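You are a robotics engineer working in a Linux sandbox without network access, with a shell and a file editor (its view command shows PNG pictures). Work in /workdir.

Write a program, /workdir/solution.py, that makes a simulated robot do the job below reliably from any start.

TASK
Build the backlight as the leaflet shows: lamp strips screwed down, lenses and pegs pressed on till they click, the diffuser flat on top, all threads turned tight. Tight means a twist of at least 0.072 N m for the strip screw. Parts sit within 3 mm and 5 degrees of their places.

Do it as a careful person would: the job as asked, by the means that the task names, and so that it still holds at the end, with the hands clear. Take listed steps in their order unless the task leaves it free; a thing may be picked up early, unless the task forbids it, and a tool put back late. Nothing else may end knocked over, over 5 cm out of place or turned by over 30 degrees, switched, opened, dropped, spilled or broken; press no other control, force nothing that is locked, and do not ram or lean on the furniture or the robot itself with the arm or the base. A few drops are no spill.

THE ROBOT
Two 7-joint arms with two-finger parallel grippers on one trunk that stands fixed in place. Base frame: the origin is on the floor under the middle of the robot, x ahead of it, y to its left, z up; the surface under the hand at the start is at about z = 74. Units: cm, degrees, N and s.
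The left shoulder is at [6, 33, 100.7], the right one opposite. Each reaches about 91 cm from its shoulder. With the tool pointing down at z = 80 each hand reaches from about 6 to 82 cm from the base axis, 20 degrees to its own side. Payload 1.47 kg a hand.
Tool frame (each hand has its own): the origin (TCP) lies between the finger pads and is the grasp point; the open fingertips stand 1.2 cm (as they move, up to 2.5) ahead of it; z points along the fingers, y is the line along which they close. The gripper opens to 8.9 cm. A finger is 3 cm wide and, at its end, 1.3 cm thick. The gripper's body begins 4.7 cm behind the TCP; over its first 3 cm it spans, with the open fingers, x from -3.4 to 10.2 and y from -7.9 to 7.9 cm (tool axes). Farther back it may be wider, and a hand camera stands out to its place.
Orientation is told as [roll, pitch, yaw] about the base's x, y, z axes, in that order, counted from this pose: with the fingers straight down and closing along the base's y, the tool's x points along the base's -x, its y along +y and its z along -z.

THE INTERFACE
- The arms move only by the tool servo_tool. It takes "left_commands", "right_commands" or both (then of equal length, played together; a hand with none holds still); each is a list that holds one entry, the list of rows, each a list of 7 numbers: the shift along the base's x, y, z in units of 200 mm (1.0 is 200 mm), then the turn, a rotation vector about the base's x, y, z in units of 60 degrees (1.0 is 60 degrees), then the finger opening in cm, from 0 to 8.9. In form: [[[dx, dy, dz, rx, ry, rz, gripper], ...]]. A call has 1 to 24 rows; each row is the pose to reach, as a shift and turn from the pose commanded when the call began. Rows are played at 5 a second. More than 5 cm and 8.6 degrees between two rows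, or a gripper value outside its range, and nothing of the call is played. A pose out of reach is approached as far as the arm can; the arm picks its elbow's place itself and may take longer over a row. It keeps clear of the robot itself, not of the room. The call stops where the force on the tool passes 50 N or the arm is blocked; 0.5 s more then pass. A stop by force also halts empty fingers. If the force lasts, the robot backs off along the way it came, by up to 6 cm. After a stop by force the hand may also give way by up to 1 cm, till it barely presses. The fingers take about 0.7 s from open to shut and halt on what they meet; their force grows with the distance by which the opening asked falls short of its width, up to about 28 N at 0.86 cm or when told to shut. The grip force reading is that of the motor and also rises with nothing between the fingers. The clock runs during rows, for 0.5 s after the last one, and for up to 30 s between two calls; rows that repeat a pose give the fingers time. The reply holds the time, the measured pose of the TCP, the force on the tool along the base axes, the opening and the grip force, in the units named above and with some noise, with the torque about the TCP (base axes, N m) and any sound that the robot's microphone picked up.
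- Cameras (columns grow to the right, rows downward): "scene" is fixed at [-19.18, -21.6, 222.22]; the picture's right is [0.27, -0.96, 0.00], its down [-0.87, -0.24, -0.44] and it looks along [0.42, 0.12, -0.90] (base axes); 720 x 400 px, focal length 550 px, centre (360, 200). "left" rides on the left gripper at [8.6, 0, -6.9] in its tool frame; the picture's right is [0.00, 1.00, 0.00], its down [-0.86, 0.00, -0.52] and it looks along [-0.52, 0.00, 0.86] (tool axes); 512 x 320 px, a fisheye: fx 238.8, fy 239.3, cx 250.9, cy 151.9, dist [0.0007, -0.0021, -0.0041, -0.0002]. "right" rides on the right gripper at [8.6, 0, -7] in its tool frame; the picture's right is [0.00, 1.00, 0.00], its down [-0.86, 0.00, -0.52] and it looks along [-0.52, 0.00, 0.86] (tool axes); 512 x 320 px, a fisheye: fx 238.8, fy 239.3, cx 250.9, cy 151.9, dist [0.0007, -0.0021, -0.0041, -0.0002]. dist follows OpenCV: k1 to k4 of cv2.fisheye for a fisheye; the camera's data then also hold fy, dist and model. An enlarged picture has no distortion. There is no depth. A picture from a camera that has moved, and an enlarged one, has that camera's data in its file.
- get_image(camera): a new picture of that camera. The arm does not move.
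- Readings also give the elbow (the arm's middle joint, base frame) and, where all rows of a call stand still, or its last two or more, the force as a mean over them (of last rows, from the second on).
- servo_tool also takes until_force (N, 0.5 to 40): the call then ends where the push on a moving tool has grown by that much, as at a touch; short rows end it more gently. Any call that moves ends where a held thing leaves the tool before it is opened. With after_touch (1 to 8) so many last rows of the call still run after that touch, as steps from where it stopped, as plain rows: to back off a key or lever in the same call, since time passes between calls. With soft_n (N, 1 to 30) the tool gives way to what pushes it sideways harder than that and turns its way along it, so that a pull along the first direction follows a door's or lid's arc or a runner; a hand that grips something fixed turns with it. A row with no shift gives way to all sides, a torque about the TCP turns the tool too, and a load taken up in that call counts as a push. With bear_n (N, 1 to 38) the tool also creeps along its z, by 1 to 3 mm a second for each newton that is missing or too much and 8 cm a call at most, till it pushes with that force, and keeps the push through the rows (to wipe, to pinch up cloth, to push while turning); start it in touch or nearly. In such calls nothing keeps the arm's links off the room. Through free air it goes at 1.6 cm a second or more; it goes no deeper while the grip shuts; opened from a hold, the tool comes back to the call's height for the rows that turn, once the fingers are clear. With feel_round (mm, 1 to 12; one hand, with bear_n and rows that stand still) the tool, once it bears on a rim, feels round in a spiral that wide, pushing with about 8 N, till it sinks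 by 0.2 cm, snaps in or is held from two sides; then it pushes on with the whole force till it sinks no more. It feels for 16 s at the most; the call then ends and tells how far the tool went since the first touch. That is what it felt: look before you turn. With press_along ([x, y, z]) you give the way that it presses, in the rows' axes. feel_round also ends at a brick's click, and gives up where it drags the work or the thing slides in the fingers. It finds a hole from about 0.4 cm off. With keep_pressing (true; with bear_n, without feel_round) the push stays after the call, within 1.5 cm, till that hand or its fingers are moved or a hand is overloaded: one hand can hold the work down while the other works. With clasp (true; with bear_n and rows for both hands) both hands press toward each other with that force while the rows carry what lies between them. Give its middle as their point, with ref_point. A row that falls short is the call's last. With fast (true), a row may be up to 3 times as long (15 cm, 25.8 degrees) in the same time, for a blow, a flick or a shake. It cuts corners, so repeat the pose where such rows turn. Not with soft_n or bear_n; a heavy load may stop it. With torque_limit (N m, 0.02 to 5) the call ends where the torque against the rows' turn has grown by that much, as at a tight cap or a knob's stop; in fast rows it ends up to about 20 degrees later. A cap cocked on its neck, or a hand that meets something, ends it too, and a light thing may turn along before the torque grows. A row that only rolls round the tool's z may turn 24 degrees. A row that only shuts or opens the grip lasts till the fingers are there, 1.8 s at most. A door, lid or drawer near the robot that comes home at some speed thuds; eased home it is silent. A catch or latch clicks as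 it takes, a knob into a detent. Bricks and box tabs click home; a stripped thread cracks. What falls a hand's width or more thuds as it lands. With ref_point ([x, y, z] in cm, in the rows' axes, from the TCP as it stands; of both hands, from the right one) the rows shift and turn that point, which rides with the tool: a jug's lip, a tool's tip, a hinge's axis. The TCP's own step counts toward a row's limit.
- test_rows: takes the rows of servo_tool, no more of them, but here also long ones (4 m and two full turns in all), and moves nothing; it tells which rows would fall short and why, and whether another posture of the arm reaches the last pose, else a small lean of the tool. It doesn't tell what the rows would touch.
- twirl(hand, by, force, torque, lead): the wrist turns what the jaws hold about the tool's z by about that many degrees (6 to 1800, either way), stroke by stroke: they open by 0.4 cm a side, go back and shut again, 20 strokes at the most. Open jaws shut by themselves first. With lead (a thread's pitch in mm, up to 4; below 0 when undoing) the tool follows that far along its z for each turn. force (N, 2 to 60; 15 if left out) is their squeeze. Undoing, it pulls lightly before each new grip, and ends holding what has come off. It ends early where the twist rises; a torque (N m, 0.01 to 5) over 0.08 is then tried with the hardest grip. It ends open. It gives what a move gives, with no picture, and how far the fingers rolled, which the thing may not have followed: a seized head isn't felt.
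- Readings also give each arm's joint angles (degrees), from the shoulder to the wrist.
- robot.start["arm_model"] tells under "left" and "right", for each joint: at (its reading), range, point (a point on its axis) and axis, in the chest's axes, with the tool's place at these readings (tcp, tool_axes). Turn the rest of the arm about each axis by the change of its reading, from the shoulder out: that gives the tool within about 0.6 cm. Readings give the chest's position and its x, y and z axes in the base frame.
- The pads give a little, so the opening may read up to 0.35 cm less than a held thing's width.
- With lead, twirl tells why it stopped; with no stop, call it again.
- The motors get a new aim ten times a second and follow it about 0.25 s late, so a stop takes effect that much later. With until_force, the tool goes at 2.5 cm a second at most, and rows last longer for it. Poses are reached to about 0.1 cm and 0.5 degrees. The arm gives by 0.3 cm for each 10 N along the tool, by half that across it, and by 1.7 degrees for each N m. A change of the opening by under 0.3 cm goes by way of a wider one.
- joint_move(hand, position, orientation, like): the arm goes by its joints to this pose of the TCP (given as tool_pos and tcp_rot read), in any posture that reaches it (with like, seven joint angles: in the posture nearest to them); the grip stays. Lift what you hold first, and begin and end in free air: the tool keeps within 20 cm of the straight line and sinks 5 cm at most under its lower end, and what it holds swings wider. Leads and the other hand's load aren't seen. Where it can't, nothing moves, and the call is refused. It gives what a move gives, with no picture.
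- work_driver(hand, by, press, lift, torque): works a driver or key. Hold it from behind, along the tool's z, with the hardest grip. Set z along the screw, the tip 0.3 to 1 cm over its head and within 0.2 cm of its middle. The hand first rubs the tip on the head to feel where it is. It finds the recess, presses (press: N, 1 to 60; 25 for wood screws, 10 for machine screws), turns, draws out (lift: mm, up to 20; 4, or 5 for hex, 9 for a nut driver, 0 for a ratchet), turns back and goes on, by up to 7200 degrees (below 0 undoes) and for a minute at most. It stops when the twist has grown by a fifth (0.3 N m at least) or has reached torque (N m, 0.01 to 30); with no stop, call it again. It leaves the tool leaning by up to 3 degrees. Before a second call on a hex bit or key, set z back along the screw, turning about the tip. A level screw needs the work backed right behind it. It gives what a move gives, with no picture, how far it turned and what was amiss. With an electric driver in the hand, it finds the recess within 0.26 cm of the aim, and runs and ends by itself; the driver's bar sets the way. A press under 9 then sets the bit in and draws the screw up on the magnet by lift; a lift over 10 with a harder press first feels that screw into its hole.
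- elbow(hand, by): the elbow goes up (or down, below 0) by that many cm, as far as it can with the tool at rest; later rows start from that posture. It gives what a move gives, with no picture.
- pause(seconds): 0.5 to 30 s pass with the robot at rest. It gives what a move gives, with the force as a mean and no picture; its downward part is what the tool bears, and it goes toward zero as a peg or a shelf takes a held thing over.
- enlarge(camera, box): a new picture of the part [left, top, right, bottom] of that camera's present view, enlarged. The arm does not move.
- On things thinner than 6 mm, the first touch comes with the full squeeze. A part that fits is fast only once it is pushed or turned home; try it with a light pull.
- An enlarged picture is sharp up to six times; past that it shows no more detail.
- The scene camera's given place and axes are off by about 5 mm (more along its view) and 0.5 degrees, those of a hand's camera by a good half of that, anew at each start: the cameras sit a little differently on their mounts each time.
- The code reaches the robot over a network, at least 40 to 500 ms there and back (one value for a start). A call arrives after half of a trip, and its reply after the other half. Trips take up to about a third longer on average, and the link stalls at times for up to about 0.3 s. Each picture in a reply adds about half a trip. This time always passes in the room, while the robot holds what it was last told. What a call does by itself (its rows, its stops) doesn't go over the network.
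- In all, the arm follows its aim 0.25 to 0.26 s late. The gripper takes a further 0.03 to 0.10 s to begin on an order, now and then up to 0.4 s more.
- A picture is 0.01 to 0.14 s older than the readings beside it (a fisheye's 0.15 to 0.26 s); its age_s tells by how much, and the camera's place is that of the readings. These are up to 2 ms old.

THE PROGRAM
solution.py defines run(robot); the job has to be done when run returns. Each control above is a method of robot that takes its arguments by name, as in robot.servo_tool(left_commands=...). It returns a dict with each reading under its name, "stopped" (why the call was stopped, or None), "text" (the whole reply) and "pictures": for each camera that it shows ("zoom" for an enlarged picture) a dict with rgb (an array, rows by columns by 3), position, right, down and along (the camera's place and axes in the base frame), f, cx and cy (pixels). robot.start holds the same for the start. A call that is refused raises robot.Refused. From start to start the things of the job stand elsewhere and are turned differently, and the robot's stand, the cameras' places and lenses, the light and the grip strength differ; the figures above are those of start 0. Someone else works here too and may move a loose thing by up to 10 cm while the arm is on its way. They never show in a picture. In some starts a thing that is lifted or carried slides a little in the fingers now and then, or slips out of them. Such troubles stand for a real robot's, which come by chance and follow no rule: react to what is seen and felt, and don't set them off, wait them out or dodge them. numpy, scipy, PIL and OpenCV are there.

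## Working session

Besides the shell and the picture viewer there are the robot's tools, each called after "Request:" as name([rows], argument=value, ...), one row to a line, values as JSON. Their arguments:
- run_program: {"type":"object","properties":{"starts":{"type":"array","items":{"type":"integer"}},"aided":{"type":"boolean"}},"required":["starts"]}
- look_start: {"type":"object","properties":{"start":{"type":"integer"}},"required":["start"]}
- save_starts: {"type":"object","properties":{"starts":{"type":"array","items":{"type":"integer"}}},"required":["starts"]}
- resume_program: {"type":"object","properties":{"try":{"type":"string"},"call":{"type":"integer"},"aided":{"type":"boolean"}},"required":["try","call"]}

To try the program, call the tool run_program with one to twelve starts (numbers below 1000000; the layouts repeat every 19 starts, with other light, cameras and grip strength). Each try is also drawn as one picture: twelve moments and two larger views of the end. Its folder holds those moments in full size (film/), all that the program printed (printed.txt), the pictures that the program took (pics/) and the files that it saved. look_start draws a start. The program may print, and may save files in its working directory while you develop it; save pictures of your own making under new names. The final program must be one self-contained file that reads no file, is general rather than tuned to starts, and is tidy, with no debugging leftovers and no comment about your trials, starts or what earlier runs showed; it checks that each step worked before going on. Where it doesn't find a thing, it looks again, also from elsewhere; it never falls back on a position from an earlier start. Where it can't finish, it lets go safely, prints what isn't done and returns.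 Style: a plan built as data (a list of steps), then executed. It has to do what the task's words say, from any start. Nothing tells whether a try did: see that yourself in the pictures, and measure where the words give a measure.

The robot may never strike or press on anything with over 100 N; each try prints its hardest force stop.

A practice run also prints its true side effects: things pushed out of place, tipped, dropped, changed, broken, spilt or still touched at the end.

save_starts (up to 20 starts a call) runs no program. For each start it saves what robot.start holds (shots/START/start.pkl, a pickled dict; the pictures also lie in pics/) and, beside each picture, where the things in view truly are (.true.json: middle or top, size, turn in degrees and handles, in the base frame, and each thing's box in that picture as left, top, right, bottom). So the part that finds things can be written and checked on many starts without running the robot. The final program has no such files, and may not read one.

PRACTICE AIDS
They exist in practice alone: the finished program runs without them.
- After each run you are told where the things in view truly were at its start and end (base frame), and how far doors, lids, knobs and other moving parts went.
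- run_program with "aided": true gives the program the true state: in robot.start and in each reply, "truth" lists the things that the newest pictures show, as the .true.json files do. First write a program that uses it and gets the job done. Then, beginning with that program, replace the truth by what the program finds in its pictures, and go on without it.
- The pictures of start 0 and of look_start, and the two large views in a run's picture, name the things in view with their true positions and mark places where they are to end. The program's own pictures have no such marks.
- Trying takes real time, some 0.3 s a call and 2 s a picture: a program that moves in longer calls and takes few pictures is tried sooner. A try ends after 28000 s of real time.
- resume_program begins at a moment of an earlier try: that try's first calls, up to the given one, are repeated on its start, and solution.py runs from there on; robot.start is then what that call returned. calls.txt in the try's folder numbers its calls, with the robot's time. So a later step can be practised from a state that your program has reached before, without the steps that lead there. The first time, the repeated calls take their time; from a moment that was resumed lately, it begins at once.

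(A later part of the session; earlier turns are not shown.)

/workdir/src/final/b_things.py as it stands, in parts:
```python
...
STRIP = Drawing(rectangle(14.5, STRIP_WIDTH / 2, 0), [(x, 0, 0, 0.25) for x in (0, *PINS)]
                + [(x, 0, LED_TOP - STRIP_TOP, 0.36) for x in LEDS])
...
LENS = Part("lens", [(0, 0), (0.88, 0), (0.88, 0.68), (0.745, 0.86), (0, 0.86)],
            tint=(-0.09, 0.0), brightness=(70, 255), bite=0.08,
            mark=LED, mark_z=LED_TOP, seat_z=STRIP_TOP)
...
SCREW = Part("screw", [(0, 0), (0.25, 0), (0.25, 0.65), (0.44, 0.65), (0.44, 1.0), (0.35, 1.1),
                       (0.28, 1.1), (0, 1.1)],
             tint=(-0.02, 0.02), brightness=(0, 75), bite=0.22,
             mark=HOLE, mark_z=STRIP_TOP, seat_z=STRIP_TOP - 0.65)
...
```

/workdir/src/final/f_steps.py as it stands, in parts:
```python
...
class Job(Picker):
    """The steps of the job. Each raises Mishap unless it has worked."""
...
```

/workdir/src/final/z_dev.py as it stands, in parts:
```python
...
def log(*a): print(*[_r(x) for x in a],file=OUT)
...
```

```bash
cd /workdir && cat src/final/c_arm.py src/final/d_job.py
```

```text
# ---------------------------------------------------------------- an arm

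OPEN = 8.9
FINGER_HALF_WIDTH, FINGER_THICKNESS = 1.6, 0.9
FLIP = np.diag([1.0, -1.0, -1.0])


def tip_length(opening):
    """How far the fingertips stand ahead of the TCP."""
    return 5.5 * np.sqrt(1 - ((opening - 1.8) / 11) ** 2) - 3.0


def downward(at, yaw):
    """The tool pointing down, with its camera on the side toward `yaw`."""
    return Frame(at, turn(Z * yaw) @ FLIP)


class Arm:
    """Moves one arm. A pose is x, y, z, roll, pitch and a yaw that counts the wrist's windings."""

    WRIST_RANGE = 155  # either way, with the tool pointing down

    def __init__(self, robot, side):
        self.robot, self.side, self.sign = robot, side, 1 if side == "left" else -1
        self.shoulder = np.array([6.0, 33.0 * self.sign, 100.7])
        self.fix = np.zeros(6)  # the correction of its camera's mounting
        self.grip = OPEN
        self.load = self.held = None  # the shape in the fingers, and its frame in the tool's
        self.lean = 0  # the tool's lean at which that thing can be set down
        self.clicked = False
        self.read(robot.start)
        self.eye = View(robot.get_image(camera=side)["pictures"][side])
        self.eye.camera = self.tool.inverse() @ self.eye.camera

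    def read(self, reply):
        self.reply = reply  #D
        at, angles, joints, self.opening = (
            reply[f"{self.side}_{name}"] for name in ("tool_pos", "tcp_rot", "joint angles", "opening"))
        turned = Rotation.from_euler("xyz", angles, degrees=True).as_matrix()
        self.tool = Frame(at, turned @ np.diag([-1.0, 1.0, -1.0]))
        self.pose = self.pose_of(self.tool, self.sign * joints[6])
        self.clicked |= "heard: snap" in reply["text"]

    def outward(self, point):
        return bearing(point - self.shoulder)

    def pose_of(self, tool, winding=None):
        """The wrist is wound least with the tool down, but far round with the hand lying flat."""
        roll, pitch, yaw = Rotation.from_matrix(tool.axes @ FLIP).as_euler("xyz", degrees=True)
        if winding is None:
            winding = 170 * self.sign * (abs(roll) > 30)
        return np.r_[tool.at, roll, pitch, wrap(yaw, self.outward(tool.at) + winding)]

    def margin(self, *points):
        """By how much the worst of these points lies within the reach of the upright tool."""
        distance = apart(points, self.shoulder)
        return min(distance.min() - 23, 71 - distance.max())

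    def can_face(self, tool):
        return abs(wrap(tool.yaw - self.outward(tool.at))) < self.WRIST_RANGE

    def rows(self, poses):
        turns = Rotation.from_euler("xyz", np.array(poses)[:, 3:], degrees=True)
        turns = turns * Rotation.from_euler("xyz", self.pose[3:], degrees=True).inv()
        shifts = np.array(poses)[:, :3] - self.pose[:3]
        rows = np.c_[shifts / 20, turns.as_rotvec(degrees=True) / 60, [self.grip] * len(poses)]
        return {f"{self.side}_commands": [rows.tolist()]}

    def servo(self, poses, **options):
        """Plays one call; tells whether it ended at the force or the torque that was asked."""
        try:
            reply = self.robot.servo_tool(**self.rows(poses), **options)
        except self.robot.Refused as refusal:
            raise Mishap(f"the {self.side} arm's move was refused: {refusal}")
        self.read(reply)
        self.say(options) if options or reply["stopped"] or "heard" in reply["text"] else None  #D
        if self.load and (self.opening < self.grip + 0.1 or "left the tool" in reply["text"]):
            self.load = None
            raise Mishap(f"the {self.side} hand lost what it held")
        check(not reply["stopped"] or "asked" in reply["stopped"], reply["stopped"])
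        return bool(reply["stopped"])

    def follow(self, stops, step=4.5, swing=8.0, rest=1, **options):
        """Goes through these poses; tells whether it ended early, as `options` ask."""
        while True:
            poses = [self.pose]
            for stop in stops:
                change = stop - poses[-1]
                count = max(0.5, np.linalg.norm(change[:3]) / step, abs(change[3:]).sum() / swing)
                poses += list(np.linspace(poses[-1], stop, int(np.ceil(count)) + 1)[1:])
            poses = poses[1:] + poses[-1:] * rest
            batch, stops = (poses, []) if len(poses) <= 24 else (poses[:20], poses[20:len(poses) - rest])
            if self.servo(batch, **options):
                return True
            miss = batch[-1] - self.pose
            check(np.linalg.norm(miss[:3]) < 2 and abs(wrap(miss[3:])).max() < 20,
                  f"the {self.side} arm fell short")
            if not stops:
                return False

    def move(self, *tools, **options):
        return self.follow([self.pose_of(tool) for tool in tools], **options)

    def shift(self, vector, **options):
        return self.follow([self.pose + np.r_[vector, 0, 0, 0]], **options)

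    def route(self, tool, height):
        """Up to `height` at least, across without coming close to the shoulder, and down."""
        end = self.pose_of(tool)
        start, over = self.pose.copy(), end.copy()
        start[2] = over[2] = max(start[2], end[2], height)
        middle = (start + over) / 2
        wanted = min(32, apart([start, over], self.shoulder).mean())
        middle[:3] += heading(self.outward(middle[:3])) * max(0, wanted - apart(middle, self.shoulder))
        return [start, middle, over, end]

    def travel(self, tool, height, grip=None):
        self.grip = self.grip if grip is None else grip
        self.follow(self.route(tool, height), rest=2)

    def carry(self, tool, height):
        self.follow(self.route(tool, height), step=3, rest=2)

    def reaches(self, *tools):
        """Asks the robot whether the arm can go to the first pose and on through the others."""
        stops = [self.pose, *self.route(tools[0], 0), *map(self.pose_of, tools[1:])]
        poses = [pose for a, b in zip(stops, stops[1:]) for pose in np.linspace(a, b, 4)[1:]]
        reply = self.robot.test_rows(**self.rows(poses))
        return "would fall short" not in reply["text"]

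    def settle(self, tool, within=0.05):
        """Creeps onto the pose, since the joints stick a little."""
        for _ in range(6):
            miss = self.pose_of(tool) - self.pose
            if np.linalg.norm(miss * [1, 1, 0.5, 0.05, 0.05, 0.1]) < within:
                break
            self.follow([self.pose + 0.6 * miss], rest=0)
        log("   settled", _, self.pose_of(tool) - self.pose)  #D
        check(np.linalg.norm(tool.at - self.tool.at) < 0.25, f"the {self.side} arm is held up")

    def set_grip(self, opening):
        self.grip = opening
        self.servo([self.pose] * 3)

    def grasp(self, shape, frame, width):
        """Shuts on the thing at `frame`, which the fingers then centre."""
        self.held = self.tool.inverse() @ frame
        self.held.at[1] *= abs(self.held.at[1]) > 0.3
        self.set_grip(max(0, width - 1.0))
        log("   grasp", self.opening, width, self.held.at)  #D
        if abs(self.opening - width) > 0.2:
            self.release(width + 1.0)
            raise Mishap("the fingers did not shut on the thing as they should")
        self.load = shape

    def lift(self):
        if self.shift(Z * 3, step=1.0, until_force=8):
            self.release(self.opening + 1.0)
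            raise Mishap("it does not come loose")

    def release(self, opening):
        self.load = None
        self.set_grip(opening)

    def zoom(self, point, size):
        """An enlarged picture of about `size` cm round the point."""
        point = self.tool.local(point)
        middle, half = self.eye.project(point), max(16, size * self.eye.scale(point) / 2)
        limits = np.tile(self.eye.rgb.shape[1::-1], 2)
        box = np.rint(np.r_[middle - half, middle + half].clip(0, limits)).astype(int)
        check((box[2:] - box[:2]).min() > 10, "the place to look at is out of sight")
        reply = self.robot.enlarge(camera=self.side, box=box.tolist())
        return View(reply["pictures"]["zoom"], self.fix)

    def peer(self, point, distance):
        """Brings the camera straight over the point, with the wrist at a comfortable place."""
        def effort(yaw):
            wrist = point - 11 * heading(yaw)
            return (max(0, abs(apart(wrist, self.shoulder) - 47) - 9) + max(0, 30 - wrist[0])
                    + abs(yaw - self.pose[5]) / 60)

        yaw = min(self.outward(point) + np.arange(-120, 121, 15), key=effort)
        axes = turn(Z * yaw) @ turn(Y * -19) @ FLIP
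        tool = Frame(point + Z * distance - axes @ self.eye.camera.at, axes)
        self.travel(tool, tool.at[2], None if self.load else OPEN)

    def park(self):
        spot = self.shoulder + [24, 22 * self.sign, 0]
        self.travel(downward(spot, self.outward(spot)), 0)


# ---------------------------------------------------------------- the workplace

@dataclass
class Sighting:
    shape: object
    frame: Frame
    likeness: float
    blocked: list = field(default_factory=list)  # where the fingertips were kept from going


def sight(view, shape, frame, size, least, postures=UPRIGHT):
    """The shape's frame in the square round where it is expected, or None."""
    grain = 1.6 / view.scale(frame.at)
    found = search(view, shape, [axes @ frame.axes for axes in postures], frame.at, size, grain, 0.2)
    fits = [refine([view], shape, guess, turns=[Z] * (len(postures) > 1), blurs=(2.0, 1.2))
            for _, guess in found[:3]]
    best = max(fits, key=lambda fit: view.match(shape, fit), default=None)
    note("sight", [view], shape, best, frame) if size != 2.4 else None  #D
    return best if best and view.match(shape, best) > least else None


def fit_part(views, part, frame):
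    """Refines a part's frame, either way round; leaning or upside down only if that fits better."""
    shifts = (X, Y, Z) if len(views) > 1 else (X, Y)
    fits = []
    for guess in frame, frame @ Frame(axes=INVERTED[0]):
        if is_standing(guess):
            plumb = Frame(guess.at, (UPRIGHT if is_upright(guess) else INVERTED)[0])
            fits.append(refine(views, part, plumb, shifts))
        if is_upright(guess):
            fits.append(refine(views, part, guess, shifts, (X, Y), (6.0, 3.0, 1.5)))
        if not is_standing(guess):
            turns = [Z, unit(np.cross(Z, guess.axes[:, 2]))][:len(views)]
            fits.append(refine(views, part, guess, shifts, turns))
    log("      fits", [(round(fit.tilt), round(np.mean([view.match(part, fit) for view in views]), 2).item()) for fit in fits]) if len(views) > 1 else None  #D
    return max(fits, key=lambda fit: np.mean([view.match(part, fit) for view in views]) - doubt(fit))


def doubt(frame):
    """By how much a part must fit better in this posture than upright."""
    return np.interp(frame.tilt, [0, 1, 7, 40, 180], [0, 1, 0.08, 0.05, 0.04])


def identify(view, part, ground):
    """The frame of such a part near this point of the ground, however it lies, or None."""
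    fits = []
    for postures in UPRIGHT, LEANING, LYING:
        middle = ground + Z * part.depth(Frame(axes=postures[0]))
        fits += [fit_part([view], part, guess)
                 for _, guess in search(view, part, postures, middle, 3, 0.035, 0.3)[:1]]
    best = max(fits, key=lambda fit: part.likeness(view, fit) - doubt(fit), default=None)
    note("identify", [view], part, best)  #D
    return best if best and part.likeness(view, best) > 0.55 else None


def crossing(views, points):
    """The point nearest to the lines of sight from each view through its point."""
    across = [np.eye(3) - np.outer(ray, ray)
              for ray in (unit(point - view.camera.at) for view, point in zip(views, points))]
    return np.linalg.solve(sum(across), sum(a @ point for a, point in zip(across, points)))


class Bench:
    """Knows where things are, and finds them."""

    def __init__(self, robot):
        self.robot = robot
        self.left, self.right = self.arms = Arm(robot, "left"), Arm(robot, "right")
        self.active = None
        self.table = 74.0
        self.pan = None
        self.trouble = None  # where the last mishap happened
        self.wanted = {STRIP: len(LANES), SCREW: len(LANES), LENS: len(LANES) * len(LEDS),
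                       PEG: len(PEG_HOLES)}
        self.fitted = []  # shapes, with their places in the pan
        self.sightings, self.mistaken, self.surveys = [], [], 0

    @property
    def clear_height(self):
        """The height of the TCP at which the fingers and their load pass over everything."""
        return self.table + 8.0

    def use(self, arm):
        """Parks the other arm, if that one was at work."""
        for other in self.arms:
            if other is not arm and self.active in (other, None):
                other.park()
        self.active = arm
        return arm

    def arm_for(self, *points):
        """The arm that reaches these points best; the one at work, if it does so easily."""
        return max(self.arms, key=lambda arm: min(arm.margin(*points), 5) + (arm is self.active))

    def look_down(self, point, distance):
        """Brings the camera of an empty hand straight over the point; gives that arm."""
        arm = self.arm_for(point)
        arm = self.use(self.other(arm) if arm.load else arm)
        arm.peer(point, distance)
        return arm

    def other(self, arm):
        return self.left if arm is self.right else self.right

    def locate(self, shape, postures, first, heights):
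        """The frame of a large thing that lies at about one of these heights over the table.

        It is looked for where a mishap has just been, from over `first`, then all over the table.
        """
        lookouts = sorted(([x, y] for x in (36, 52) for y in range(-60, 61, 20)),
                          key=lambda spot: apart(spot, first))
        for spot in [self.trouble] * (self.trouble is not None) + [first, *lookouts]:
            spot = np.r_[spot[:2], self.table]
            view = self.look_down(spot, 37).zoom(spot, 48)
            for height in heights:
                for _, frame in search(view, shape, postures, spot + Z * height, 30, 0.2, 0.25)[:3]:
                    frame = refine([view], shape, frame, turns=[Z], blurs=(2.0, 1.2))
                    if shape is not PAN and 0.3 < view.match(shape, frame) < 0.75:
                        frame = refine([view], shape, frame, (X, Y, Z), [frame.axes[:, 1], Z])
                    note("locate", [view], shape, frame) if view.match(shape, frame) > 0.4 else None  #D
                    if view.match(shape, frame) > 0.55 and not self.is_taken(shape, frame.at):
                        return frame
        raise Mishap("it was not found")

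    def find_pan(self):
        """Finds the pan's rim in a wide view, then its holes in a close one."""
        self.trouble = None
        pan = self.locate(PAN, spun(-135, -44, 2), self.pan.at if self.pan else (42, -14), [PAN_FLOOR])
        view = self.active.zoom(pan.at, 28)
        self.pan = sight(view, PAN_MARKS, pan, 1.2, 0.3, spun(-1, 1.1, 0.5)) or pan
        return view

    def feel_floor(self):
        """Takes the heights from a touch on the pan's floor."""
        arm = self.use(self.arm_for(self.pan.at))
        arm.travel(downward(self.pan.at + Z * 4.5, arm.outward(self.pan.at)), self.clear_height, 0)
        check(arm.shift(Z * -4, step=0.2, until_force=3), "the pan's floor was not felt")
        floor = arm.tool.at[2] - tip_length(arm.opening)
        log("floor", floor)  #D
        arm.shift(Z * 5)
        self.table, self.pan.at[2] = floor - PAN_FLOOR, floor

    def calibrate(self, arm):
        """Corrects the mounting of the arm's camera by the pan's holes, seen from several sides."""
        self.use(arm)
        seen = []
        for along, height, side in (-4, 18, 0), (-1, 9, 0), (-6, 9, 100), (-11, 9, 0), (-6, 9, -100):
            middle = self.pan([along, 0, 0])
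            arm.travel(downward(middle + Z * height, arm.outward(middle) + side), 0, OPEN)
            view = arm.zoom(middle, 17)
            for hole in PAN_HOLES:
                if view.shows(self.pan(hole), margin=30):
                    found = sight(view, HOLE, Frame(self.pan(hole)), 2.4, 0.6)
                    seen += [(view, hole, view.project(found.at))] if found else []
        check(len(seen) >= 12, f"the {arm.side} camera saw too few of the pan's holes")

        def pan_of(x):
            return self.pan.moved([x[6], x[7], 0], Z * x[8])

        def misfits(x):
            errors = [(View(view.picture, x[:6]).project(pan_of(x)(hole)) - pixel)
                      / view.scale(self.pan(hole)) / 0.02 for view, hole, pixel in seen]
            return np.r_[np.ravel(errors), x[:6] / 0.4]

        fit = least_squares(misfits, least_squares(misfits, np.zeros(9)).x, loss="cauchy")
        log("calibrated", arm.side, len(seen), fit.x, np.sort(abs(fit.fun))[[len(fit.fun) // 2, -5, -1]] * 0.02)  #D
        check(np.median(abs(fit.fun)) < 2, f"the {arm.side} camera's pictures disagree")
        arm.fix, self.pan = fit.x[:6], pan_of(fit.x)

    def is_taken(self, shape, point):
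        """Whether what is seen there is a fitted part, or something that was mistaken for one."""
        known = [(fitted, self.pan(place)) for fitted, place in self.fitted] + self.mistaken
        return any(other is shape and apart(point, at) < (3 if shape is STRIP else 0.8)
                   for other, at in known)

    def is_known(self, shape, point):
        return self.is_taken(shape, point) or any(
            s.shape is shape and apart(s.frame.at, point) < 1.3 for s in self.sightings)

    def scan(self, spot, postures):
        """Looks for loose parts round a spot of the table, in four enlarged pictures."""
        spot = np.r_[spot[:2], self.table]
        arm = self.look_down(spot, 32)
        for tile in [spot + [x, y, 0] for x in (-6.7, 6.7) for y in (-6.7, 6.7)]:
            view = arm.zoom(tile, 18)
            for part in filter(self.wanted.get, (SCREW, LENS, PEG)):
                middle = np.r_[tile[:2], self.ground(tile) + part.foot]
                hits = search(view, part, postures, middle, 15, part.radius / 11, 0.45)
                for _, frame in sorted(hits, key=lambda hit: -part.likeness(view, hit[1]))[:8]:
                    if not self.is_known(part, frame.at) and part.likeness(view, frame) > 0.3:
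                        turns = [] if is_standing(frame) else [Z]
                        frame = refine([view], part, frame, turns=turns, blurs=[1.5])
                        likeness = part.likeness(view, frame) - 2 * doubt(frame)
                        note("scan", [view], part, frame) if likeness > 0.5 else None  #D
                        self.sightings += [Sighting(part, frame, likeness)] * int(likeness > 0.5)

    def survey(self):
        """Scans the table till all parts are seen; the next time from other places, and harder."""
        shift = [(0, 0), (-4, 8), (3, -8)][self.surveys % 3]
        postures = ANY_POSTURE if self.surveys else UPRIGHT
        self.surveys += 1
        self.sightings, self.mistaken = [], []
        for x, beside in (33, 16), (33, 40), (59, 40), (59, 16), (59, -8), (33, -8), (33, -32), (59, -32):
            self.scan(np.add([x, self.pan.at[1] + beside], shift), postures)
            sure = [s.shape for s in self.sightings if s.likeness > 0.68]
            if all(sure.count(part) >= self.wanted[part] for part in (SCREW, LENS, PEG)):
                break
        report(self)  #D

    def next_sighting(self, shape):
        """Of the likeliest sightings: one in the pan, where it is in the way, or the leftmost."""
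        def likeliest():
            ranked = sorted((s for s in self.sightings if s.shape is shape), key=lambda s: -s.likeness)
            return [s for s in ranked[:self.wanted[shape]] if s.likeness > ranked[0].likeness - 0.3]

        if not likeliest():
            self.survey()
        check(likeliest(), "no loose one was found")
        return max(likeliest(), key=lambda s: (self.in_pan(s.frame.at), s.frame.at[1]))

    def in_pan(self, point):
        return bool((abs(self.pan.local(point)[:2]) < PAN_HALF).all())

    def in_wall(self, points):
        """Which of these points lie in the pan's wall, taken as high as its corner guides."""
        points = self.pan.local(points)
        beyond = (abs(points[:, :2]) - PAN_HALF).max(axis=1)
        return (beyond > -PAN_WALL) & (beyond < 0) & (points[:, 2] < PAN_GUIDES)

    def ground(self, point):
        """About how high a thing stands there."""
        return self.pan.at[2] if self.in_pan(point) else self.table + 0.2

    def forget(self, sighting):
        self.sightings = [s for s in self.sightings if s.shape is not sighting.shape
                          or apart(s.frame.at, sighting.frame.at) > 1.3]

    def confirm(self, sighting, frame):
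        """Notes where the thing is now; if it isn't there, it is not to be looked for there again."""
        if frame is None:
            self.forget(sighting)
            self.mistaken.append((sighting.shape, sighting.frame.at))
            raise Mishap("it is not where it was seen")
        sighting.frame = frame
        return frame
```

```bash
cd /workdir && cat src/final/e_take.py; cat build.sh resume.sh lg.sh show.py dv.py ed.py
```

```text
# ---------------------------------------------------------------- taking a small part

HOVER = 3.5  # how far the hand stands back to look at what it will take or where that goes
PLAY = 0.8  # by how much the fingers open wider than the thing between them
BAY = (-8.5, 0, 0)  # a free piece of the pan's floor that both hands reach
TUMBLE_LEAN = -70
STEM_WIDTH = 0.5


@dataclass
class Grasp:
    tool: Frame
    width: float
    lean: float
    purpose: str  # "fit", "move", "tumble" or "hand over"
    cost: float


def leaning(yaw, lean):
    """The axes of a tool whose back leans toward its camera, which is on the side toward `yaw`."""
    return turn(Z * yaw) @ turn(Y * lean) @ FLIP


def pinching(frame, yaw, lean, offset, bite):
    """The tool with the frame's origin `offset` from the pads' middle and `bite` behind their ends."""
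    up = frame.axes[:, 2]
    side = unit(np.cross(up, heading(yaw)))
    axes = np.c_[np.cross(side, up), side, up] @ leaning(0, lean)
    return Frame(frame.at, axes) @ Frame([-offset, 0, bite - tip_length(2)])


def back(tool, distance):
    return tool @ Frame(Z * -distance)


def fingertips(tool, width):
    """The four outer corners of the fingers' ends, open round a thing of this width."""
    half = (width + PLAY) / 2 + FINGER_THICKNESS
    return tool([[x, y, tip_length(2)] for x in (-FINGER_HALF_WIDTH, FINGER_HALF_WIDTH)
                 for y in (-half, half)])


def finger_skin(tool, width):
    """Points close round the ends and the narrow sides of the open fingers."""
    edge, inner, outer = FINGER_HALF_WIDTH + 0.15, width / 2 - 0.15, (width + PLAY) / 2 + 0.15
    ends = np.mgrid[-edge:edge:36j, inner:outer + FINGER_THICKNESS:15j, 0:0:1j].reshape(3, -1).T
    sides = np.mgrid[-edge:edge:2j, inner:outer + 1.3:9j, -5:-0.3:24j].reshape(3, -1).T
    finger = np.vstack([ends, sides]) + Z * tip_length(2)
    return tool(np.vstack([finger, finger * [1, -1, 1]]))


def is_lying_with_stem(part, frame):
    return part is not LENS and not is_standing(frame)


def grasps_of(part, frame, side):
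    """The ways for that side's hand to take the part as it lies.

    Upright, it can be fitted at once unless the hand has to lean to get at it. The left hand takes
    a lying peg or screw by its stem to hand it over; the right one tumbles whatever else is not
    upright. Either may also just move it to the bay.
    """
    top, level, width = bearing(frame.axes[:, 2]), Frame(frame.at), 2 * part.radius
    grasps = []

    def add(frame, yaws, holds, width, purpose, cost):
        grasps.extend(Grasp(pinching(frame, yaw, lean, offset, bite), width, lean, purpose,
                            cost + 0.3 * abs(offset) - lean / 100)
                      for yaw in yaws for lean, offset, bite in holds)

    bite = part.bite if is_standing(frame) else 0.32
    straight = [(0, offset, bite) for offset in np.linspace(-1.2, 1.2, 9)]
    by_corner = [(lean, -1.3, 0.3) for lean in (-25, -45)]
    yaws = range(0, 360, 10) if is_standing(frame) else (top, top + 180)
    if is_upright(frame):
        add(frame, yaws, straight, width, "fit", 0)
        add(frame, yaws, by_corner, width, "move", 0.5)
        return grasps
    add(level, yaws, straight + by_corner, width, "move", 1.5)
    if not is_standing(frame):
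        middle = Frame(frame(Z * (part.h[0] + part.h[-1]) / 2))
        add(middle, (top + 90, top - 90), straight + by_corner, np.ptp(part.h), "move", 2.5)
    if is_lying_with_stem(part, frame) and side == "left":
        offset = -(FINGER_HALF_WIDTH + 0.12 + part.half_body)
        add(level, [top + 180], [(0, offset, 0.32)], STEM_WIDTH, "hand over", -0.5)
    if not is_lying_with_stem(part, frame) and side == "right":
        add(level, yaws if is_standing(frame) else [top], [(0, -1.2, 0.35)], width, "tumble", -0.5)
    return grasps


class Picker(Bench):
    """Gets small parts into a hand, upright, wherever and however they lie."""

    def examine(self, arm, sighting):
        """Looks at the part from straight above, and notes how it lies."""
        part, at = sighting.shape, sighting.frame.at
        arm.peer(at, 24)
        view = arm.zoom(at, 9)
        found = identify(view, part, np.r_[at[:2], self.ground(at)])
        self.confirm(sighting, found if found and not self.is_taken(part, found.at) else None)
        return view

    def risk(self, arm, view, sighting, grasp):
        """Grows with the edges that show under the fingers, and with what else speaks against it."""
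        part, frame, tool = sighting.shape, sighting.frame, grasp.tool
        skin = finger_skin(tool, grasp.width)
        height = skin[:, 2] - self.table
        aside = ~part.covers(frame.local(skin * [1, 1, 0] + Z * frame.at[2]), 0.2)
        edges = np.sqrt(sample(view.tensor(2.0), view.project(skin))[:, 2])
        edges = np.clip(edges - 0.04, 0, 0.2) * np.interp(height, [0.85, 1, 2, 3.5], [1, 0.5, 0.25, 0])
        clutter = 30 * np.mean((edges * aside) ** 3) ** (1 / 3)

        on_wall = self.in_wall(skin).mean()
        along, across, _ = self.pan.local(frame.at)
        hand = tool([[x, y, -7] for x, y in ((11, -3), (11, 3), (-3.4, -8.6), (-3.4, 8.6),
                                             (3.4, -8.6), (3.4, 8.6))] + [[0, 0, -20]])
        near_leaflet = abs(along) < 26 and across > PAN_HALF[1]
        overhang = max(0, hand[:, 0].max() - frame.at[0] - 6.5) * near_leaflet

        tips = fingertips(tool, grasp.width)
        scrape = max(0, frame.at[2] - part.depth(frame) - tips[:, 2].min())
        tried = sum(0.7 * (grasp.lean == 0) + 4 * np.exp(-apart(tips[:, None], other).min(axis=1).mean())
                    for other in sighting.blocked)
        stretch = max(0, -arm.margin(hand[-1])) / 2 + abs(arm.pose_of(tool)[5] - arm.pose[5]) / 900
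        return grasp.cost + clutter + 20 * np.sqrt(on_wall) + overhang + 5 * scrape + tried + stretch

    def choose_grasp(self, arm, view, sighting):
        grasps = [grasp for grasp in grasps_of(sighting.shape, sighting.frame, arm.side)
                  if arm.can_face(grasp.tool)]
        grasps.sort(key=lambda grasp: self.risk(arm, view, sighting, grasp))
        refused = []
        for grasp in grasps:
            pose = arm.pose_of(grasp.tool)
            if all(abs(pose - other)[3:].sum() > 5 for other in refused):
                if arm.reaches(back(grasp.tool, HOVER), grasp.tool):
                    log("   grasp", grasp.purpose, "yaw", grasp.tool.yaw, "lean", grasp.lean, "offset", grasp.tool.local(sighting.frame.at)[0], "w", grasp.width, "risk", self.risk(arm, view, sighting, grasp), "refused", len(refused))  #D
                    return grasp
                refused.append(pose)
        raise Mishap("the hand cannot get at it")

    def reach_in(self, arm, tool):
        """From hovering to the grasp; tells by how much something kept the fingers from it."""
        if not arm.move(back(tool, 1.5), step=1.0, until_force=4):
            arm.settle(back(tool, 1.5), within=0.07)
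            if not arm.move(tool, step=0.3, until_force=3):
                arm.settle(tool, within=0.07)
        return arm.tool.local(tool.at)[2]

    def pick(self, arm, sighting):
        """Takes the part up, by another grasp if the fingers meet something; gives that grasp."""
        part, view = sighting.shape, self.examine(arm, sighting)
        for _ in range(6):
            seen, grasp = sighting.frame, self.choose_grasp(arm, view, sighting)
            arm.travel(back(grasp.tool, HOVER), self.clear_height, grasp.width + PLAY)
            views = [view, arm.zoom(seen.at, 6.5)]
            near = self.confirm(sighting, sight(views[1], part, seen, 3, 0.25))
            middle = crossing(views, [seen.at, near.at])
            check(apart(middle, seen.at) < 0.35, "it was moved while the hand came")
            frame = sighting.frame = fit_part(views, part, Frame(middle, seen.axes))
            note("hover", views, part, frame, seen)  #D
            if frame.axes[:, 2] @ seen.axes[:, 2] < np.cos(np.radians(7)):
                continue
            tool = grasp.tool.moved(frame.at - seen.at)
            tips = fingertips(tool, grasp.width)
            tool = tool.moved(Z * max(0, frame.at[2] - part.depth(frame) + 0.1 - tips[:, 2].min()))
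            if self.reach_in(arm, tool) < 0.13:
                self.forget(sighting)
                arm.grasp(part, frame, grasp.width)
                arm.lean = grasp.lean
                arm.lift()
                return grasp
            log("   blocked", arm.tool.local(tool.at), fingertips(arm.tool, grasp.width)[:, 2].min())  #D
            sighting.blocked.append(tips)
            arm.move(back(tool, HOVER), step=1.5)
        raise Mishap("the fingers met something beside it")

    def set_down(self, arm):
        """Puts the held part down in the bay; a lying one so that either hand can take it."""
        part, bay = arm.load, self.pan(BAY)

        def awkwardness(yaw):
            top = leaning(yaw, arm.lean) @ arm.held.axes[:, 2]
            if arm.lean == TUMBLE_LEAN:
                return abs(wrap(yaw - self.pan.yaw - 180))
            return abs(wrap(bearing(top) - 70)) if abs(top[2]) < 0.7 else abs(yaw - arm.outward(bay))

        axes = leaning(min(arm.outward(bay) + np.arange(-135, 136, 5), key=awkwardness), arm.lean)
        arm.carry(Frame(bay + Z * 3.5 - axes @ arm.held.at, axes), self.clear_height)
        arm.shift(Z * -1.8, step=1.0, until_force=3) or arm.shift(Z * -2, step=0.12, until_force=2)
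        self.sightings.append(Sighting(part, arm.tool @ arm.held, 1.0))
        arm.release(arm.opening + PLAY)
        arm.move(back(arm.tool, 4), step=1.5)

    def hand_over(self):
        """The left hand holds a part by its stem; the right one takes it by its body."""
        giver, taker, part = self.left, self.right, self.left.load
        axes = leaning(90, 45)
        giver.carry(Frame([40, 0, self.table + 13] - axes @ giver.held.at, axes), self.table + 13)
        frame = giver.tool @ giver.held
        tool = pinching(frame, -90, 0, 0, part.bite)
        self.active = None
        taker.travel(back(tool, 9), 0, 2 * part.radius + PLAY)
        taker.move(back(tool, HOVER), step=2)
        view = taker.zoom(frame.at, 6)
        near = sight(view, part, frame, 1.6, 0.25)
        check(near, "it has slid in the fingers")
        shift = tool.axes[:, 1] * ((near.at - frame.at) @ tool.axes[:, 1])
        check(self.reach_in(taker, tool.moved(shift)) < 0.2, "the hands met")
        taker.grasp(part, frame.moved(shift), 2 * part.radius)
        taker.lean = 0
        giver.release(STEM_WIDTH + 1.5)
        giver.move(back(giver.tool, 8), step=2)
        return self.use(taker)

    def fetch(self, part, goal):
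        """Gets one such part, upright, into a hand that reaches the goal; gives that arm."""
        for _ in range(6):
            sighting = self.next_sighting(part)
            frame = sighting.frame
            arm = (self.arm_for(frame.at, goal) if is_upright(frame)
                   else self.left if is_lying_with_stem(part, frame) else self.right)
            arm = self.use(arm if arm.margin(frame.at) > 0 else self.arm_for(frame.at))
            purpose = self.pick(arm, sighting).purpose
            if purpose == "hand over":
                return self.hand_over()
            if purpose == "fit" and (arm.margin(goal) > 0 or arm is self.arm_for(goal)):
                return arm
            if purpose == "tumble":
                arm.lean = TUMBLE_LEAN
            self.set_down(arm)
        raise Mishap("it would not stand upright")

#!/bin/bash
# build.sh dev [extra.py ...] | build.sh final
cd /workdir/src/final
if [ "$1" = final ]; then cat [a-g]_*.py | grep -v '#D$' > /workdir/solution.py
else shift; cat [a-g]_*.py z_dev.py > /workdir/solution.py; for f in "$@"; do cat /workdir/$f >> /workdir/solution.py; done; fi
cd /workdir && python3 -m py_compile solution.py && python3 -m pyflakes solution.py 2>/dev/null | head; wc -l solution.py
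#!/bin/bash
# resume.sh RUNDIR call [extra.py]: build with the state at that call
cd /workdir; python3 - <<P
for l in open('runs/$1/states.txt'):
    n,S=eval(l)
    if n==$2: open('tmp/state.py','w').write('STATE='+repr(S)+'\n'); print('ok')
P
./build.sh dev tmp/state.py $3
#!/bin/bash
# lg.sh RUN from to
sed -n "${2:-1},${3:-9999}p" /workdir/runs/$1/out.txt | sed -e 's/, /,/g' -e "s/'until_force'/uf/; s/'torque_limit'/tq/; s/'bear_n'/bn/; s/^   //; s/\.0\b//g" | cut -c1-${W:-190}
# show.py RUN cols size ids... : pictures with the fits drawn
from dv import *
P=Pics(sys.argv[1]); ims=[]
ids=[]
for a in sys.argv[4:]: ids+=list(range(int(a.split('-')[0]),int(a.split('-')[1])+1)) if '-' in a else [int(a)]
for i in ids:
    v=P[i]; im=bgr(v); tag=''
    F=[f for f in P.fits if i in f[2]]
    if F and not os.environ.get('RAW'):
        f=[f for f in F if f[2][-1]==i] or F
        f=f[-1]; draw(v,shape_of(f[1]),Frame(f[3],f[4]),im); tag=f[0]
    cv2.putText(im,f'{i} {tag}',(4,22),0,.8,(0,255,255),2); ims.append(im)
mont(ims,'tmp/a.png',int(sys.argv[2]),int(sys.argv[3]))
import sys,pickle,glob,time,os; sys.path.insert(0,'/workdir')
for _f in sorted(glob.glob('/workdir/src/final/[a-f]_*.py')): exec(compile(open(_f).read(),_f,'exec'))
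from mont import mont
def log(*a): pass
def note(*a): pass
def bgr(view,g=0.6): return np.ascontiguousarray((255*(view.rgb/255)**g).astype(np.uint8)[...,::-1])
def draw(view,shape,frame,im=None,col=(0,0,255),g=0.6):
    im=bgr(view,g) if im is None else im
    P,_=shape.edges(frame.local(view.camera.at))
    for u,v in view.project(frame(P)):
        if abs(u)<2000 and abs(v)<2000: cv2.circle(im,(int(u*16),int(v*16)),18,col,-1,cv2.LINE_AA,4)
    return im
def loadall(f):
    out=[]
    if not os.path.exists(f): return out
    with open(f,'rb') as h:
        while True:
            try: out.append(pickle.load(h))
            except Exception: return out
def rundir(run): return glob.glob(f'/workdir/runs/{run}')[0] if '_' in run else run
class Pics:
    def __init__(s,run): s.d={p['id']:p for p in loadall(rundir(run)+'/pics.pkl')}; s.fits=loadall(rundir(run)+'/fits.pkl')
    def __getitem__(s,i):
        p=dict(s.d[i]); p['rgb']=cv2.imdecode(p['rgb'],1); return View(p,p['fix'] if np.ndim(p['fix']) else np.zeros(6))
def shape_of(n): return globals()[n.upper()]
def sub(f,a,b,cnt=1):
    p='/workdir/src/final/'+f; s=open(p).read(); assert a in s,(f,a); open(p,'w').write(s.replace(a,b,cnt))
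def between(f,a,b,new):
    p='/workdir/src/final/'+f; s=open(p).read(); i=s.index(a); j=s.index(b,i); open(p,'w').write(s[:i]+new+s[j:])
```

```bash
cd /workdir && ls shots | tr '\n' ' '; python3 - <<'E'
import pickle,glob
for d in sorted(glob.glob('shots/*'),key=lambda d:int(d.split('/')[1])):
    s=pickle.load(open(d+'/start.pkl','rb')); print(d,s['left_tool_pos'],s['right_tool_pos'])
E
nproc; free -g
```

```text
0 1 10 11 12 13 14 15 16 17 18 2 3 4 5 6 7 8 9 shots/0 [47.43, 46.19, 108.36] [46.22, -2.52, 99.69]
shots/1 [47.23, 43.34, 100.68] [38.67, -6.29, 106.03]
shots/2 [43.0, 17.11, 100.76] [44.73, -11.87, 103.74]
shots/3 [48.23, 20.4, 99.15] [36.23, -14.86, 108.32]
shots/4 [46.36, 33.07, 105.83] [45.64, -7.73, 98.52]
shots/5 [45.07, 10.56, 101.68] [41.09, -21.32, 106.64]
shots/6 [46.37, 22.94, 99.85] [44.06, -14.19, 99.44]
shots/7 [43.8, 14.94, 105.35] [37.12, -12.44, 107.34]
shots/8 [45.71, 20.99, 104.65] [41.97, -19.54, 108.77]
shots/9 [38.6, 25.53, 109.07] [43.84, -14.8, 104.71]
shots/10 [46.56, 26.21, 99.36] [43.53, -15.78, 105.31]
shots/11 [43.16, 16.72, 101.27] [47.41, -31.02, 104.09]
shots/12 [40.53, 22.35, 106.21] [45.26, -9.7, 104.0]
shots/13 [36.3, 14.69, 109.09] [40.19, -22.92, 107.97]
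shots/14 [51.6, 9.14, 101.59] [43.17, -31.41, 100.11]
shots/15 [58.31, 32.33, 101.22] [45.43, -8.78, 101.5]
shots/16 [42.48, 18.36, 104.37] [41.59, -20.34, 107.66]
shots/17 [38.28, 8.23, 107.99] [43.08, -26.62, 106.37]
shots/18 [40.28, 22.79, 104.77] [41.96, -19.52, 108.1]
2
               total        used        free      shared  buff/cache   available
Mem:               3           0           3           0           0           3
Swap:              0           0           0
```

```bash
cd /workdir && python3 - <<'E'
import pickle,glob
M={}
for d in glob.glob('shots/*'):
    s=pickle.load(open(d+'/start.pkl','rb')); M[int(d.split('/')[1])]=list(s['left_tool_pos'])
open('src/sel.py','w').write('''
STARTS=%r
def which(job):
    p=np.array(job.robot.start['left_tool_pos']); return min(STARTS,key=lambda k:np.linalg.norm(p-STARTS[k]))
def only(job,plan,words):
    keep=[s for s in plan if s[1] is Job.get_ready or any(w in s[0] for w in words)]
    return keep
'''%M)
E
cat > src/t1.py <<'E'
ATTEMPTS=3
def dev_filter(job,plan):
    k=which(job); log('START',k)
    if k in (2,3,10,14,11):
        job.wanted[STRIP]=job.wanted[SCREW]=job.wanted[LENS]=0
        return only(job,plan,['peg','diffuser'])
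    job.wanted[STRIP]=job.wanted[SCREW]=job.wanted[LENS]=0
    return only(job,plan,['diffuser'])
E
./build.sh dev src/sel.py src/t1.py
```

```text
1460 solution.py
```

Request:
run_program(starts=[2,3,10,11,1,6], aided=true)

```text
start 2: the program ran to its end; ended at 645 s after 451 calls; force stops 0; side effects: none; picture: runs/020_start2/film.png
truly, at the start (base frame, cm): backlight pan middle [39.0, -15.4, 76.0], turned -95.0 degrees; diffuser plate middle [40.8, -48.0, 77.1], turned -180.0 degrees; lamp strip middle [39.8, 25.7, 76.1], turned 0.0 degrees; lamp strip middle [39.8, 22.3, 76.1], turned 0.0 degrees; strip screw middle [37.6, 12.1, 74.9], turned -92.0 degrees; lamp lens middle [34.6, 29.5, 74.4], turned 29.0 degrees; lamp lens middle [21.9, 2.2, 74.4], turned 93.0 degrees; lamp lens middle [56.7, 10.0, 74.4], turned 69.0 degrees; lamp lens middle [54.8, -6.3, 74.4], turned 103.0 degrees; lamp lens middle [23.2, -1.9, 74.4], turned -164.0 degrees; lamp lens middle [47.5, 31.0, 74.4], turned -47.0 degrees; lamp lens middle [48.0, 19.9, 74.8], turned -157.0 degrees; lamp lens middle [55.4, -19.2, 74.4], turned 132.0 degrees; support peg middle [57.5, 23.9, 75.4], turned -76.0 degrees; support peg middle [22.2, 21.9, 75.4], turned -60.0 degrees; support peg middle [57.8, 1.2, 75.4], turned -152.0 degrees
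truly, at the end (base frame, cm): backlight pan middle [39.0, -15.4, 76.0], turned -95.0 degrees; diffuser plate middle [40.8, -48.0, 77.1], turned -180.0 degrees; lamp strip middle [39.8, 25.7, 76.1], turned 0.0 degrees; lamp strip middle [39.8, 22.3, 76.1], turned 0.0 degrees; lamp lens middle [34.6, 29.5, 74.4], turned 29.0 degrees; lamp lens middle [21.9, 2.2, 74.4], turned 93.0 degrees; lamp lens middle [56.7, 10.0, 74.4], turned 69.0 degrees; lamp lens middle [54.8, -6.3, 74.4], turned 103.0 degrees; lamp lens middle [23.2, -1.9, 74.4], turned -164.0 degrees; lamp lens middle [47.5, 31.0, 74.4], turned -47.0 degrees; lamp lens middle [48.0, 19.9, 74.8], turned -157.0 degrees; lamp lens middle [55.4, -19.2, 74.4], turned 132.0 degrees; support peg middle [40.1, -2.9, 75.7], turned 179.0 degrees; support peg middle [39.4, -10.9, 75.7], turned -174.0 degrees; support peg middle [38.6, -19.9, 75.7], turned 113.0 degrees; support peg middle [40.0, -6.8, 75.5], turned -20.0 degrees
press a peg in: it is not where it was seen
press a peg in: it would not stand upright
press a peg in: it is not where it was seen
Not done: press a peg in
Not done: lay the diffuser on top

start 3: the program ran to its end; ended at 363 s after 205 calls; force stops 0; side effects: none; picture: runs/020_start3/film.png
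truly, at the start (base frame, cm): backlight pan middle [42.4, -9.8, 76.0], turned -89.0 degrees; diffuser plate middle [45.8, -43.0, 77.1], turned -180.0 degrees; lamp strip middle [44.8, 30.7, 76.1], turned 0.0 degrees; lamp strip middle [44.8, 27.3, 76.1], turned 0.0 degrees; strip screw middle [44.0, 19.2, 74.9], turned 173.0 degrees; lamp lens middle [47.8, 33.9, 74.4], turned -156.0 degrees; lamp lens middle [27.8, 31.7, 74.4], turned -126.0 degrees; lamp lens middle [27.7, 13.8, 74.4], turned 124.0 degrees; lamp lens middle [32.3, 22.3, 74.8], turned 16.0 degrees; lamp lens middle [27.6, -8.5, 74.4], turned -159.0 degrees; lamp lens middle [40.7, 24.8, 74.8], turned -90.0 degrees; lamp lens middle [62.1, 18.6, 74.4], turned 152.0 degrees; lamp lens middle [31.4, 12.3, 74.8], turned 172.0 degrees; support peg middle [65.9, 22.1, 75.0], turned 143.0 degrees; support peg middle [59.7, 13.0, 75.8], turned -18.0 degrees; support peg middle [60.0, -6.7, 75.4], turned 149.0 degrees
truly, at the end (base frame, cm): backlight pan middle [42.5, -9.8, 76.0], turned -90.0 degrees; diffuser plate middle [45.8, -43.0, 77.1], turned -180.0 degrees; lamp strip middle [44.8, 30.7, 76.1], turned 0.0 degrees; lamp strip middle [44.8, 27.3, 76.1], turned 0.0 degrees; strip screw middle [44.0, 19.2, 74.9], turned 173.0 degrees; strip screw middle [58.1, 2.3, 74.5], turned -5.0 degrees; lamp lens middle [47.8, 33.9, 74.4], turned -156.0 degrees; lamp lens middle [27.8, 31.7, 74.4], turned -126.0 degrees; lamp lens middle [27.7, 13.8, 74.4], turned 124.0 degrees; lamp lens middle [32.3, 22.3, 74.8], turned 16.0 degrees; lamp lens middle [27.6, -8.5, 74.4], turned -159.0 degrees; lamp lens middle [40.7, 24.8, 74.8], turned -90.0 degrees; lamp lens middle [62.1, 18.6, 74.4], turned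 152.0 degrees; lamp lens middle [31.4, 12.3, 74.8], turned 172.0 degrees; support peg middle [65.9, 22.1, 75.0], turned 143.0 degrees; support peg middle [41.1, -6.3, 75.5], turned -29.0 degrees
press a peg in: the left hand lost what it held
while recovering: stopped in row 1 (left hand): the held thing left the tool; the commanded pose is now the measured one
press a peg in: it did not click
press a peg in: it did not click
Not done: press a peg in
Not done: press a peg in
Not done: press a peg in
Not done: lay the diffuser on top

start 10: the program ran to its end; ended at 963 s after 674 calls; force stops 0; side effects: none; picture: runs/020_start10/film.png
truly, at the start (base frame, cm): backlight pan middle [38.2, -25.2, 76.0], turned -91.0 degrees; diffuser plate middle [42.4, -58.5, 77.1], turned 175.0 degrees; lamp strip middle [44.8, 15.7, 76.1], turned 0.0 degrees; lamp strip middle [44.8, 12.3, 76.1], turned 0.0 degrees; strip screw middle [43.2, 7.1, 74.9], turned -149.0 degrees; lamp lens middle [27.4, 15.1, 74.4], turned 75.0 degrees; lamp lens middle [57.6, 19.4, 74.4], turned 42.0 degrees; lamp lens middle [34.9, 21.1, 74.4], turned -131.0 degrees; lamp lens middle [61.6, -21.8, 74.4], turned -168.0 degrees; lamp lens middle [27.8, 11.2, 74.4], turned -21.0 degrees; lamp lens middle [53.4, 21.2, 74.4], turned 98.0 degrees; lamp lens middle [44.7, 20.1, 74.4], turned 172.0 degrees; lamp lens middle [61.9, -30.8, 74.4], turned 80.0 degrees; support peg middle [54.8, -15.1, 75.4], turned 143.0 degrees; support peg middle [62.3, 0.3, 74.6], turned 89.0 degrees; support peg middle [29.9, 20.8, 75.4], turned 44.0 degrees
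truly, at the end (base frame, cm): backlight pan middle [38.2, -25.2, 76.0], turned -91.0 degrees; diffuser plate middle [42.4, -58.5, 77.1], turned 175.0 degrees; lamp strip middle [44.7, 15.9, 76.1], turned 0.0 degrees; lamp strip middle [44.7, 12.5, 76.1], turned 0.0 degrees; strip screw middle [43.2, 7.3, 74.9], turned -148.0 degrees; strip screw middle [64.9, 9.0, 75.3], turned -37.0 degrees; lamp lens middle [27.4, 15.1, 74.4], turned 75.0 degrees; lamp lens middle [57.6, 19.4, 74.4], turned 42.0 degrees; lamp lens middle [34.9, 21.1, 74.4], turned -131.0 degrees; lamp lens middle [61.6, -21.8, 74.4], turned -168.0 degrees; lamp lens middle [27.8, 11.2, 74.4], turned -21.0 degrees; lamp lens middle [53.4, 21.2, 74.4], turned 98.0 degrees; lamp lens middle [44.7, 20.1, 74.4], turned 172.0 degrees; lamp lens middle [61.9, -30.8, 74.4], turned 80.0 degrees; support peg middle [38.1, -29.7, 75.7], turned 63.0 degrees; support peg middle [38.6, -16.4, 75.5], turned 163.0 degrees
press a peg in: it would not stand upright
press a peg in: it would not stand upright
press a peg in: it would not stand upright
Not done: press a peg in
Not done: lay the diffuser on top

start 11: the program ran to its end; ended at 401 s after 240 calls; force stops 0; side effects: none; picture: runs/020_start11/film.png
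truly, at the start (base frame, cm): backlight pan middle [42.3, -26.0, 76.0], turned -90.0 degrees; diffuser plate middle [43.9, -58.7, 77.1], turned -175.0 degrees; lamp strip middle [44.8, 15.7, 76.1], turned 0.0 degrees; lamp strip middle [44.8, 12.3, 76.1], turned 0.0 degrees; strip screw middle [29.0, 0.2, 75.3], turned 65.0 degrees; lamp lens middle [58.9, -9.3, 74.4], turned 130.0 degrees; lamp lens middle [35.6, 20.1, 74.4], turned -150.0 degrees; lamp lens middle [62.5, 12.3, 74.4], turned 0.0 degrees; lamp lens middle [49.6, 20.4, 74.4], turned -8.0 degrees; lamp lens middle [62.0, -5.0, 74.4], turned -39.0 degrees; lamp lens middle [28.1, -13.3, 74.4], turned 103.0 degrees; lamp lens middle [31.8, 6.1, 74.8], turned -123.0 degrees; lamp lens middle [46.0, 3.5, 74.8], turned -50.0 degrees; support peg middle [28.1, -18.4, 75.4], turned 25.0 degrees; support peg middle [57.8, -1.0, 75.8], turned -50.0 degrees; support peg middle [65.0, 1.8, 75.7], turned 24.0 degrees
truly, at the end (base frame, cm): backlight pan middle [42.3, -26.0, 76.0], turned -90.0 degrees; diffuser plate middle [52.0, -29.1, 77.3], turned -149.0 degrees; lamp strip middle [44.8, 15.8, 76.1], turned 0.0 degrees; lamp strip middle [44.8, 12.4, 76.1], turned 0.0 degrees; strip screw middle [29.0, 0.2, 75.3], turned 65.0 degrees; strip screw middle [61.5, 4.5, 74.5], turned -137.0 degrees; lamp lens middle [60.5, -7.5, 74.4], turned 125.0 degrees; lamp lens middle [35.6, 20.1, 74.4], turned -150.0 degrees; lamp lens middle [62.5, 12.3, 74.4], turned 0.0 degrees; lamp lens middle [49.6, 20.4, 74.4], turned -8.0 degrees; lamp lens middle [62.0, -5.0, 74.4], turned -39.0 degrees; lamp lens middle [28.1, -13.3, 74.4], turned 103.0 degrees; lamp lens middle [31.8, 6.1, 74.8], turned -123.0 degrees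; lamp lens middle [46.0, 3.6, 74.8], turned -50.0 degrees; support peg middle [42.3, -38.5, 75.7], turned 126.0 degrees; support peg middle [42.3, -30.5, 75.7], turned -110.0 degrees

start 1: the program ran to its end; ended at 180 s after 81 calls; force stops 0; side effects: none; picture: runs/020_start1/film.png
truly, at the start (base frame, cm): backlight pan middle [39.3, -5.4, 76.0], turned -92.0 degrees; diffuser plate middle [42.7, -38.1, 77.1], turned -177.0 degrees; lamp strip middle [44.8, 35.7, 76.1], turned 0.0 degrees; lamp strip middle [44.8, 32.3, 76.1], turned 0.0 degrees; strip screw middle [56.2, 0.3, 74.5], turned -38.0 degrees; lamp lens middle [42.9, 28.9, 74.8], turned 131.0 degrees; lamp lens middle [57.9, 6.5, 74.4], turned 131.0 degrees; lamp lens middle [50.9, 41.0, 74.4], turned -19.0 degrees; lamp lens middle [56.9, 11.2, 74.4], turned -135.0 degrees; lamp lens middle [61.8, 30.5, 74.4], turned -32.0 degrees; lamp lens middle [27.5, 34.0, 74.4], turned -130.0 degrees; lamp lens middle [62.8, 26.0, 74.4], turned -67.0 degrees; lamp lens middle [57.8, 39.6, 74.4], turned 11.0 degrees; support peg middle [46.3, 41.0, 75.4], turned -58.0 degrees; support peg middle [32.0, 39.7, 75.4], turned 138.0 degrees; support peg middle [42.4, 24.2, 75.8], turned 96.0 degrees
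truly, at the end (base frame, cm): backlight pan middle [39.3, -5.4, 76.0], turned -92.0 degrees; diffuser plate middle [50.2, -8.9, 77.7], turned -154.0 degrees; lamp strip middle [44.8, 35.7, 76.1], turned 0.0 degrees; lamp strip middle [44.8, 32.3, 76.1], turned 0.0 degrees; lamp lens middle [42.9, 28.9, 74.8], turned 131.0 degrees; lamp lens middle [60.7, 9.2, 74.4], turned 109.0 degrees; lamp lens middle [50.9, 41.0, 74.4], turned -19.0 degrees; lamp lens middle [58.3, 12.4, 74.4], turned -141.0 degrees; lamp lens middle [61.8, 30.5, 74.4], turned -32.0 degrees; lamp lens middle [27.5, 34.0, 74.4], turned -130.0 degrees; lamp lens middle [62.8, 26.0, 74.4], turned -67.0 degrees; lamp lens middle [57.8, 39.6, 74.4], turned 11.0 degrees; support peg middle [46.3, 41.0, 75.4], turned -58.0 degrees; support peg middle [32.0, 39.7, 75.4], turned 138.0 degrees; support peg middle [42.4, 24.2, 75.8], turned 96.0 degrees; support peg middle [36.4, 28.8, 75.8], turned -125.0 degrees

start 6: the program ran to its end; ended at 184 s after 80 calls; force stops 0; side effects: none; picture: runs/020_start6/film.png
truly, at the start (base frame, cm): backlight pan middle [47.3, -16.0, 76.0], turned -90.0 degrees; diffuser plate middle [47.5, -48.5, 77.1], turned 174.0 degrees; lamp strip middle [49.8, 25.7, 76.1], turned 0.0 degrees; lamp strip middle [49.8, 22.3, 76.1], turned 0.0 degrees; lamp lens middle [68.5, 9.5, 74.4], turned 134.0 degrees; lamp lens middle [49.5, 13.6, 74.8], turned -73.0 degrees; lamp lens middle [61.9, 1.7, 74.4], turned -124.0 degrees; lamp lens middle [66.2, -6.9, 74.4], turned 35.0 degrees; lamp lens middle [42.0, 13.9, 74.8], turned 67.0 degrees; lamp lens middle [40.0, 29.6, 74.4], turned -72.0 degrees; lamp lens middle [32.9, 1.0, 74.4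], turned 17.0 degrees; lamp lens middle [35.1, 18.9, 74.8], turned 91.0 degrees; support peg middle [32.2, -3.5, 75.4], turned -112.0 degrees; support peg middle [65.6, -14.1, 75.4], turned 124.0 degrees; support peg middle [66.5, 15.2, 75.4], turned 124.0 degrees; support peg middle [65.7, -27.7, 75.4], turned 0.0 degrees
truly, at the end (base frame, cm): backlight pan middle [48.0, -12.4, 76.0], turned -86.0 degrees; diffuser plate middle [48.9, -17.5, 77.7], turned -129.0 degrees; lamp strip middle [49.4, 26.6, 76.1], turned 2.0 degrees; lamp strip middle [49.5, 23.2, 76.1], turned 2.0 degrees; strip screw middle [64.5, -2.8, 74.5], turned -153.0 degrees; lamp lens middle [68.5, 9.5, 74.4], turned 134.0 degrees; lamp lens middle [49.4, 14.5, 74.8], turned -71.0 degrees; lamp lens middle [61.9, 1.7, 74.4], turned -124.0 degrees; lamp lens middle [66.2, -6.9, 74.4], turned 35.0 degrees; lamp lens middle [41.9, 14.6, 74.8], turned 69.0 degrees; lamp lens middle [40.0, 29.6, 74.4], turned -72.0 degrees; lamp lens middle [32.9, 1.0, 74.4], turned 17.0 degrees; lamp lens middle [34.9, 19.4, 74.8], turned 93.0 degrees; support peg middle [32.2, -3.5, 75.4], turned -112.0 degrees; support peg middle [65.6, -14.1, 75.4], turned 124.0 degrees; support peg middle [66.5, 15.2, 75.4], turned 124.0 degrees
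```

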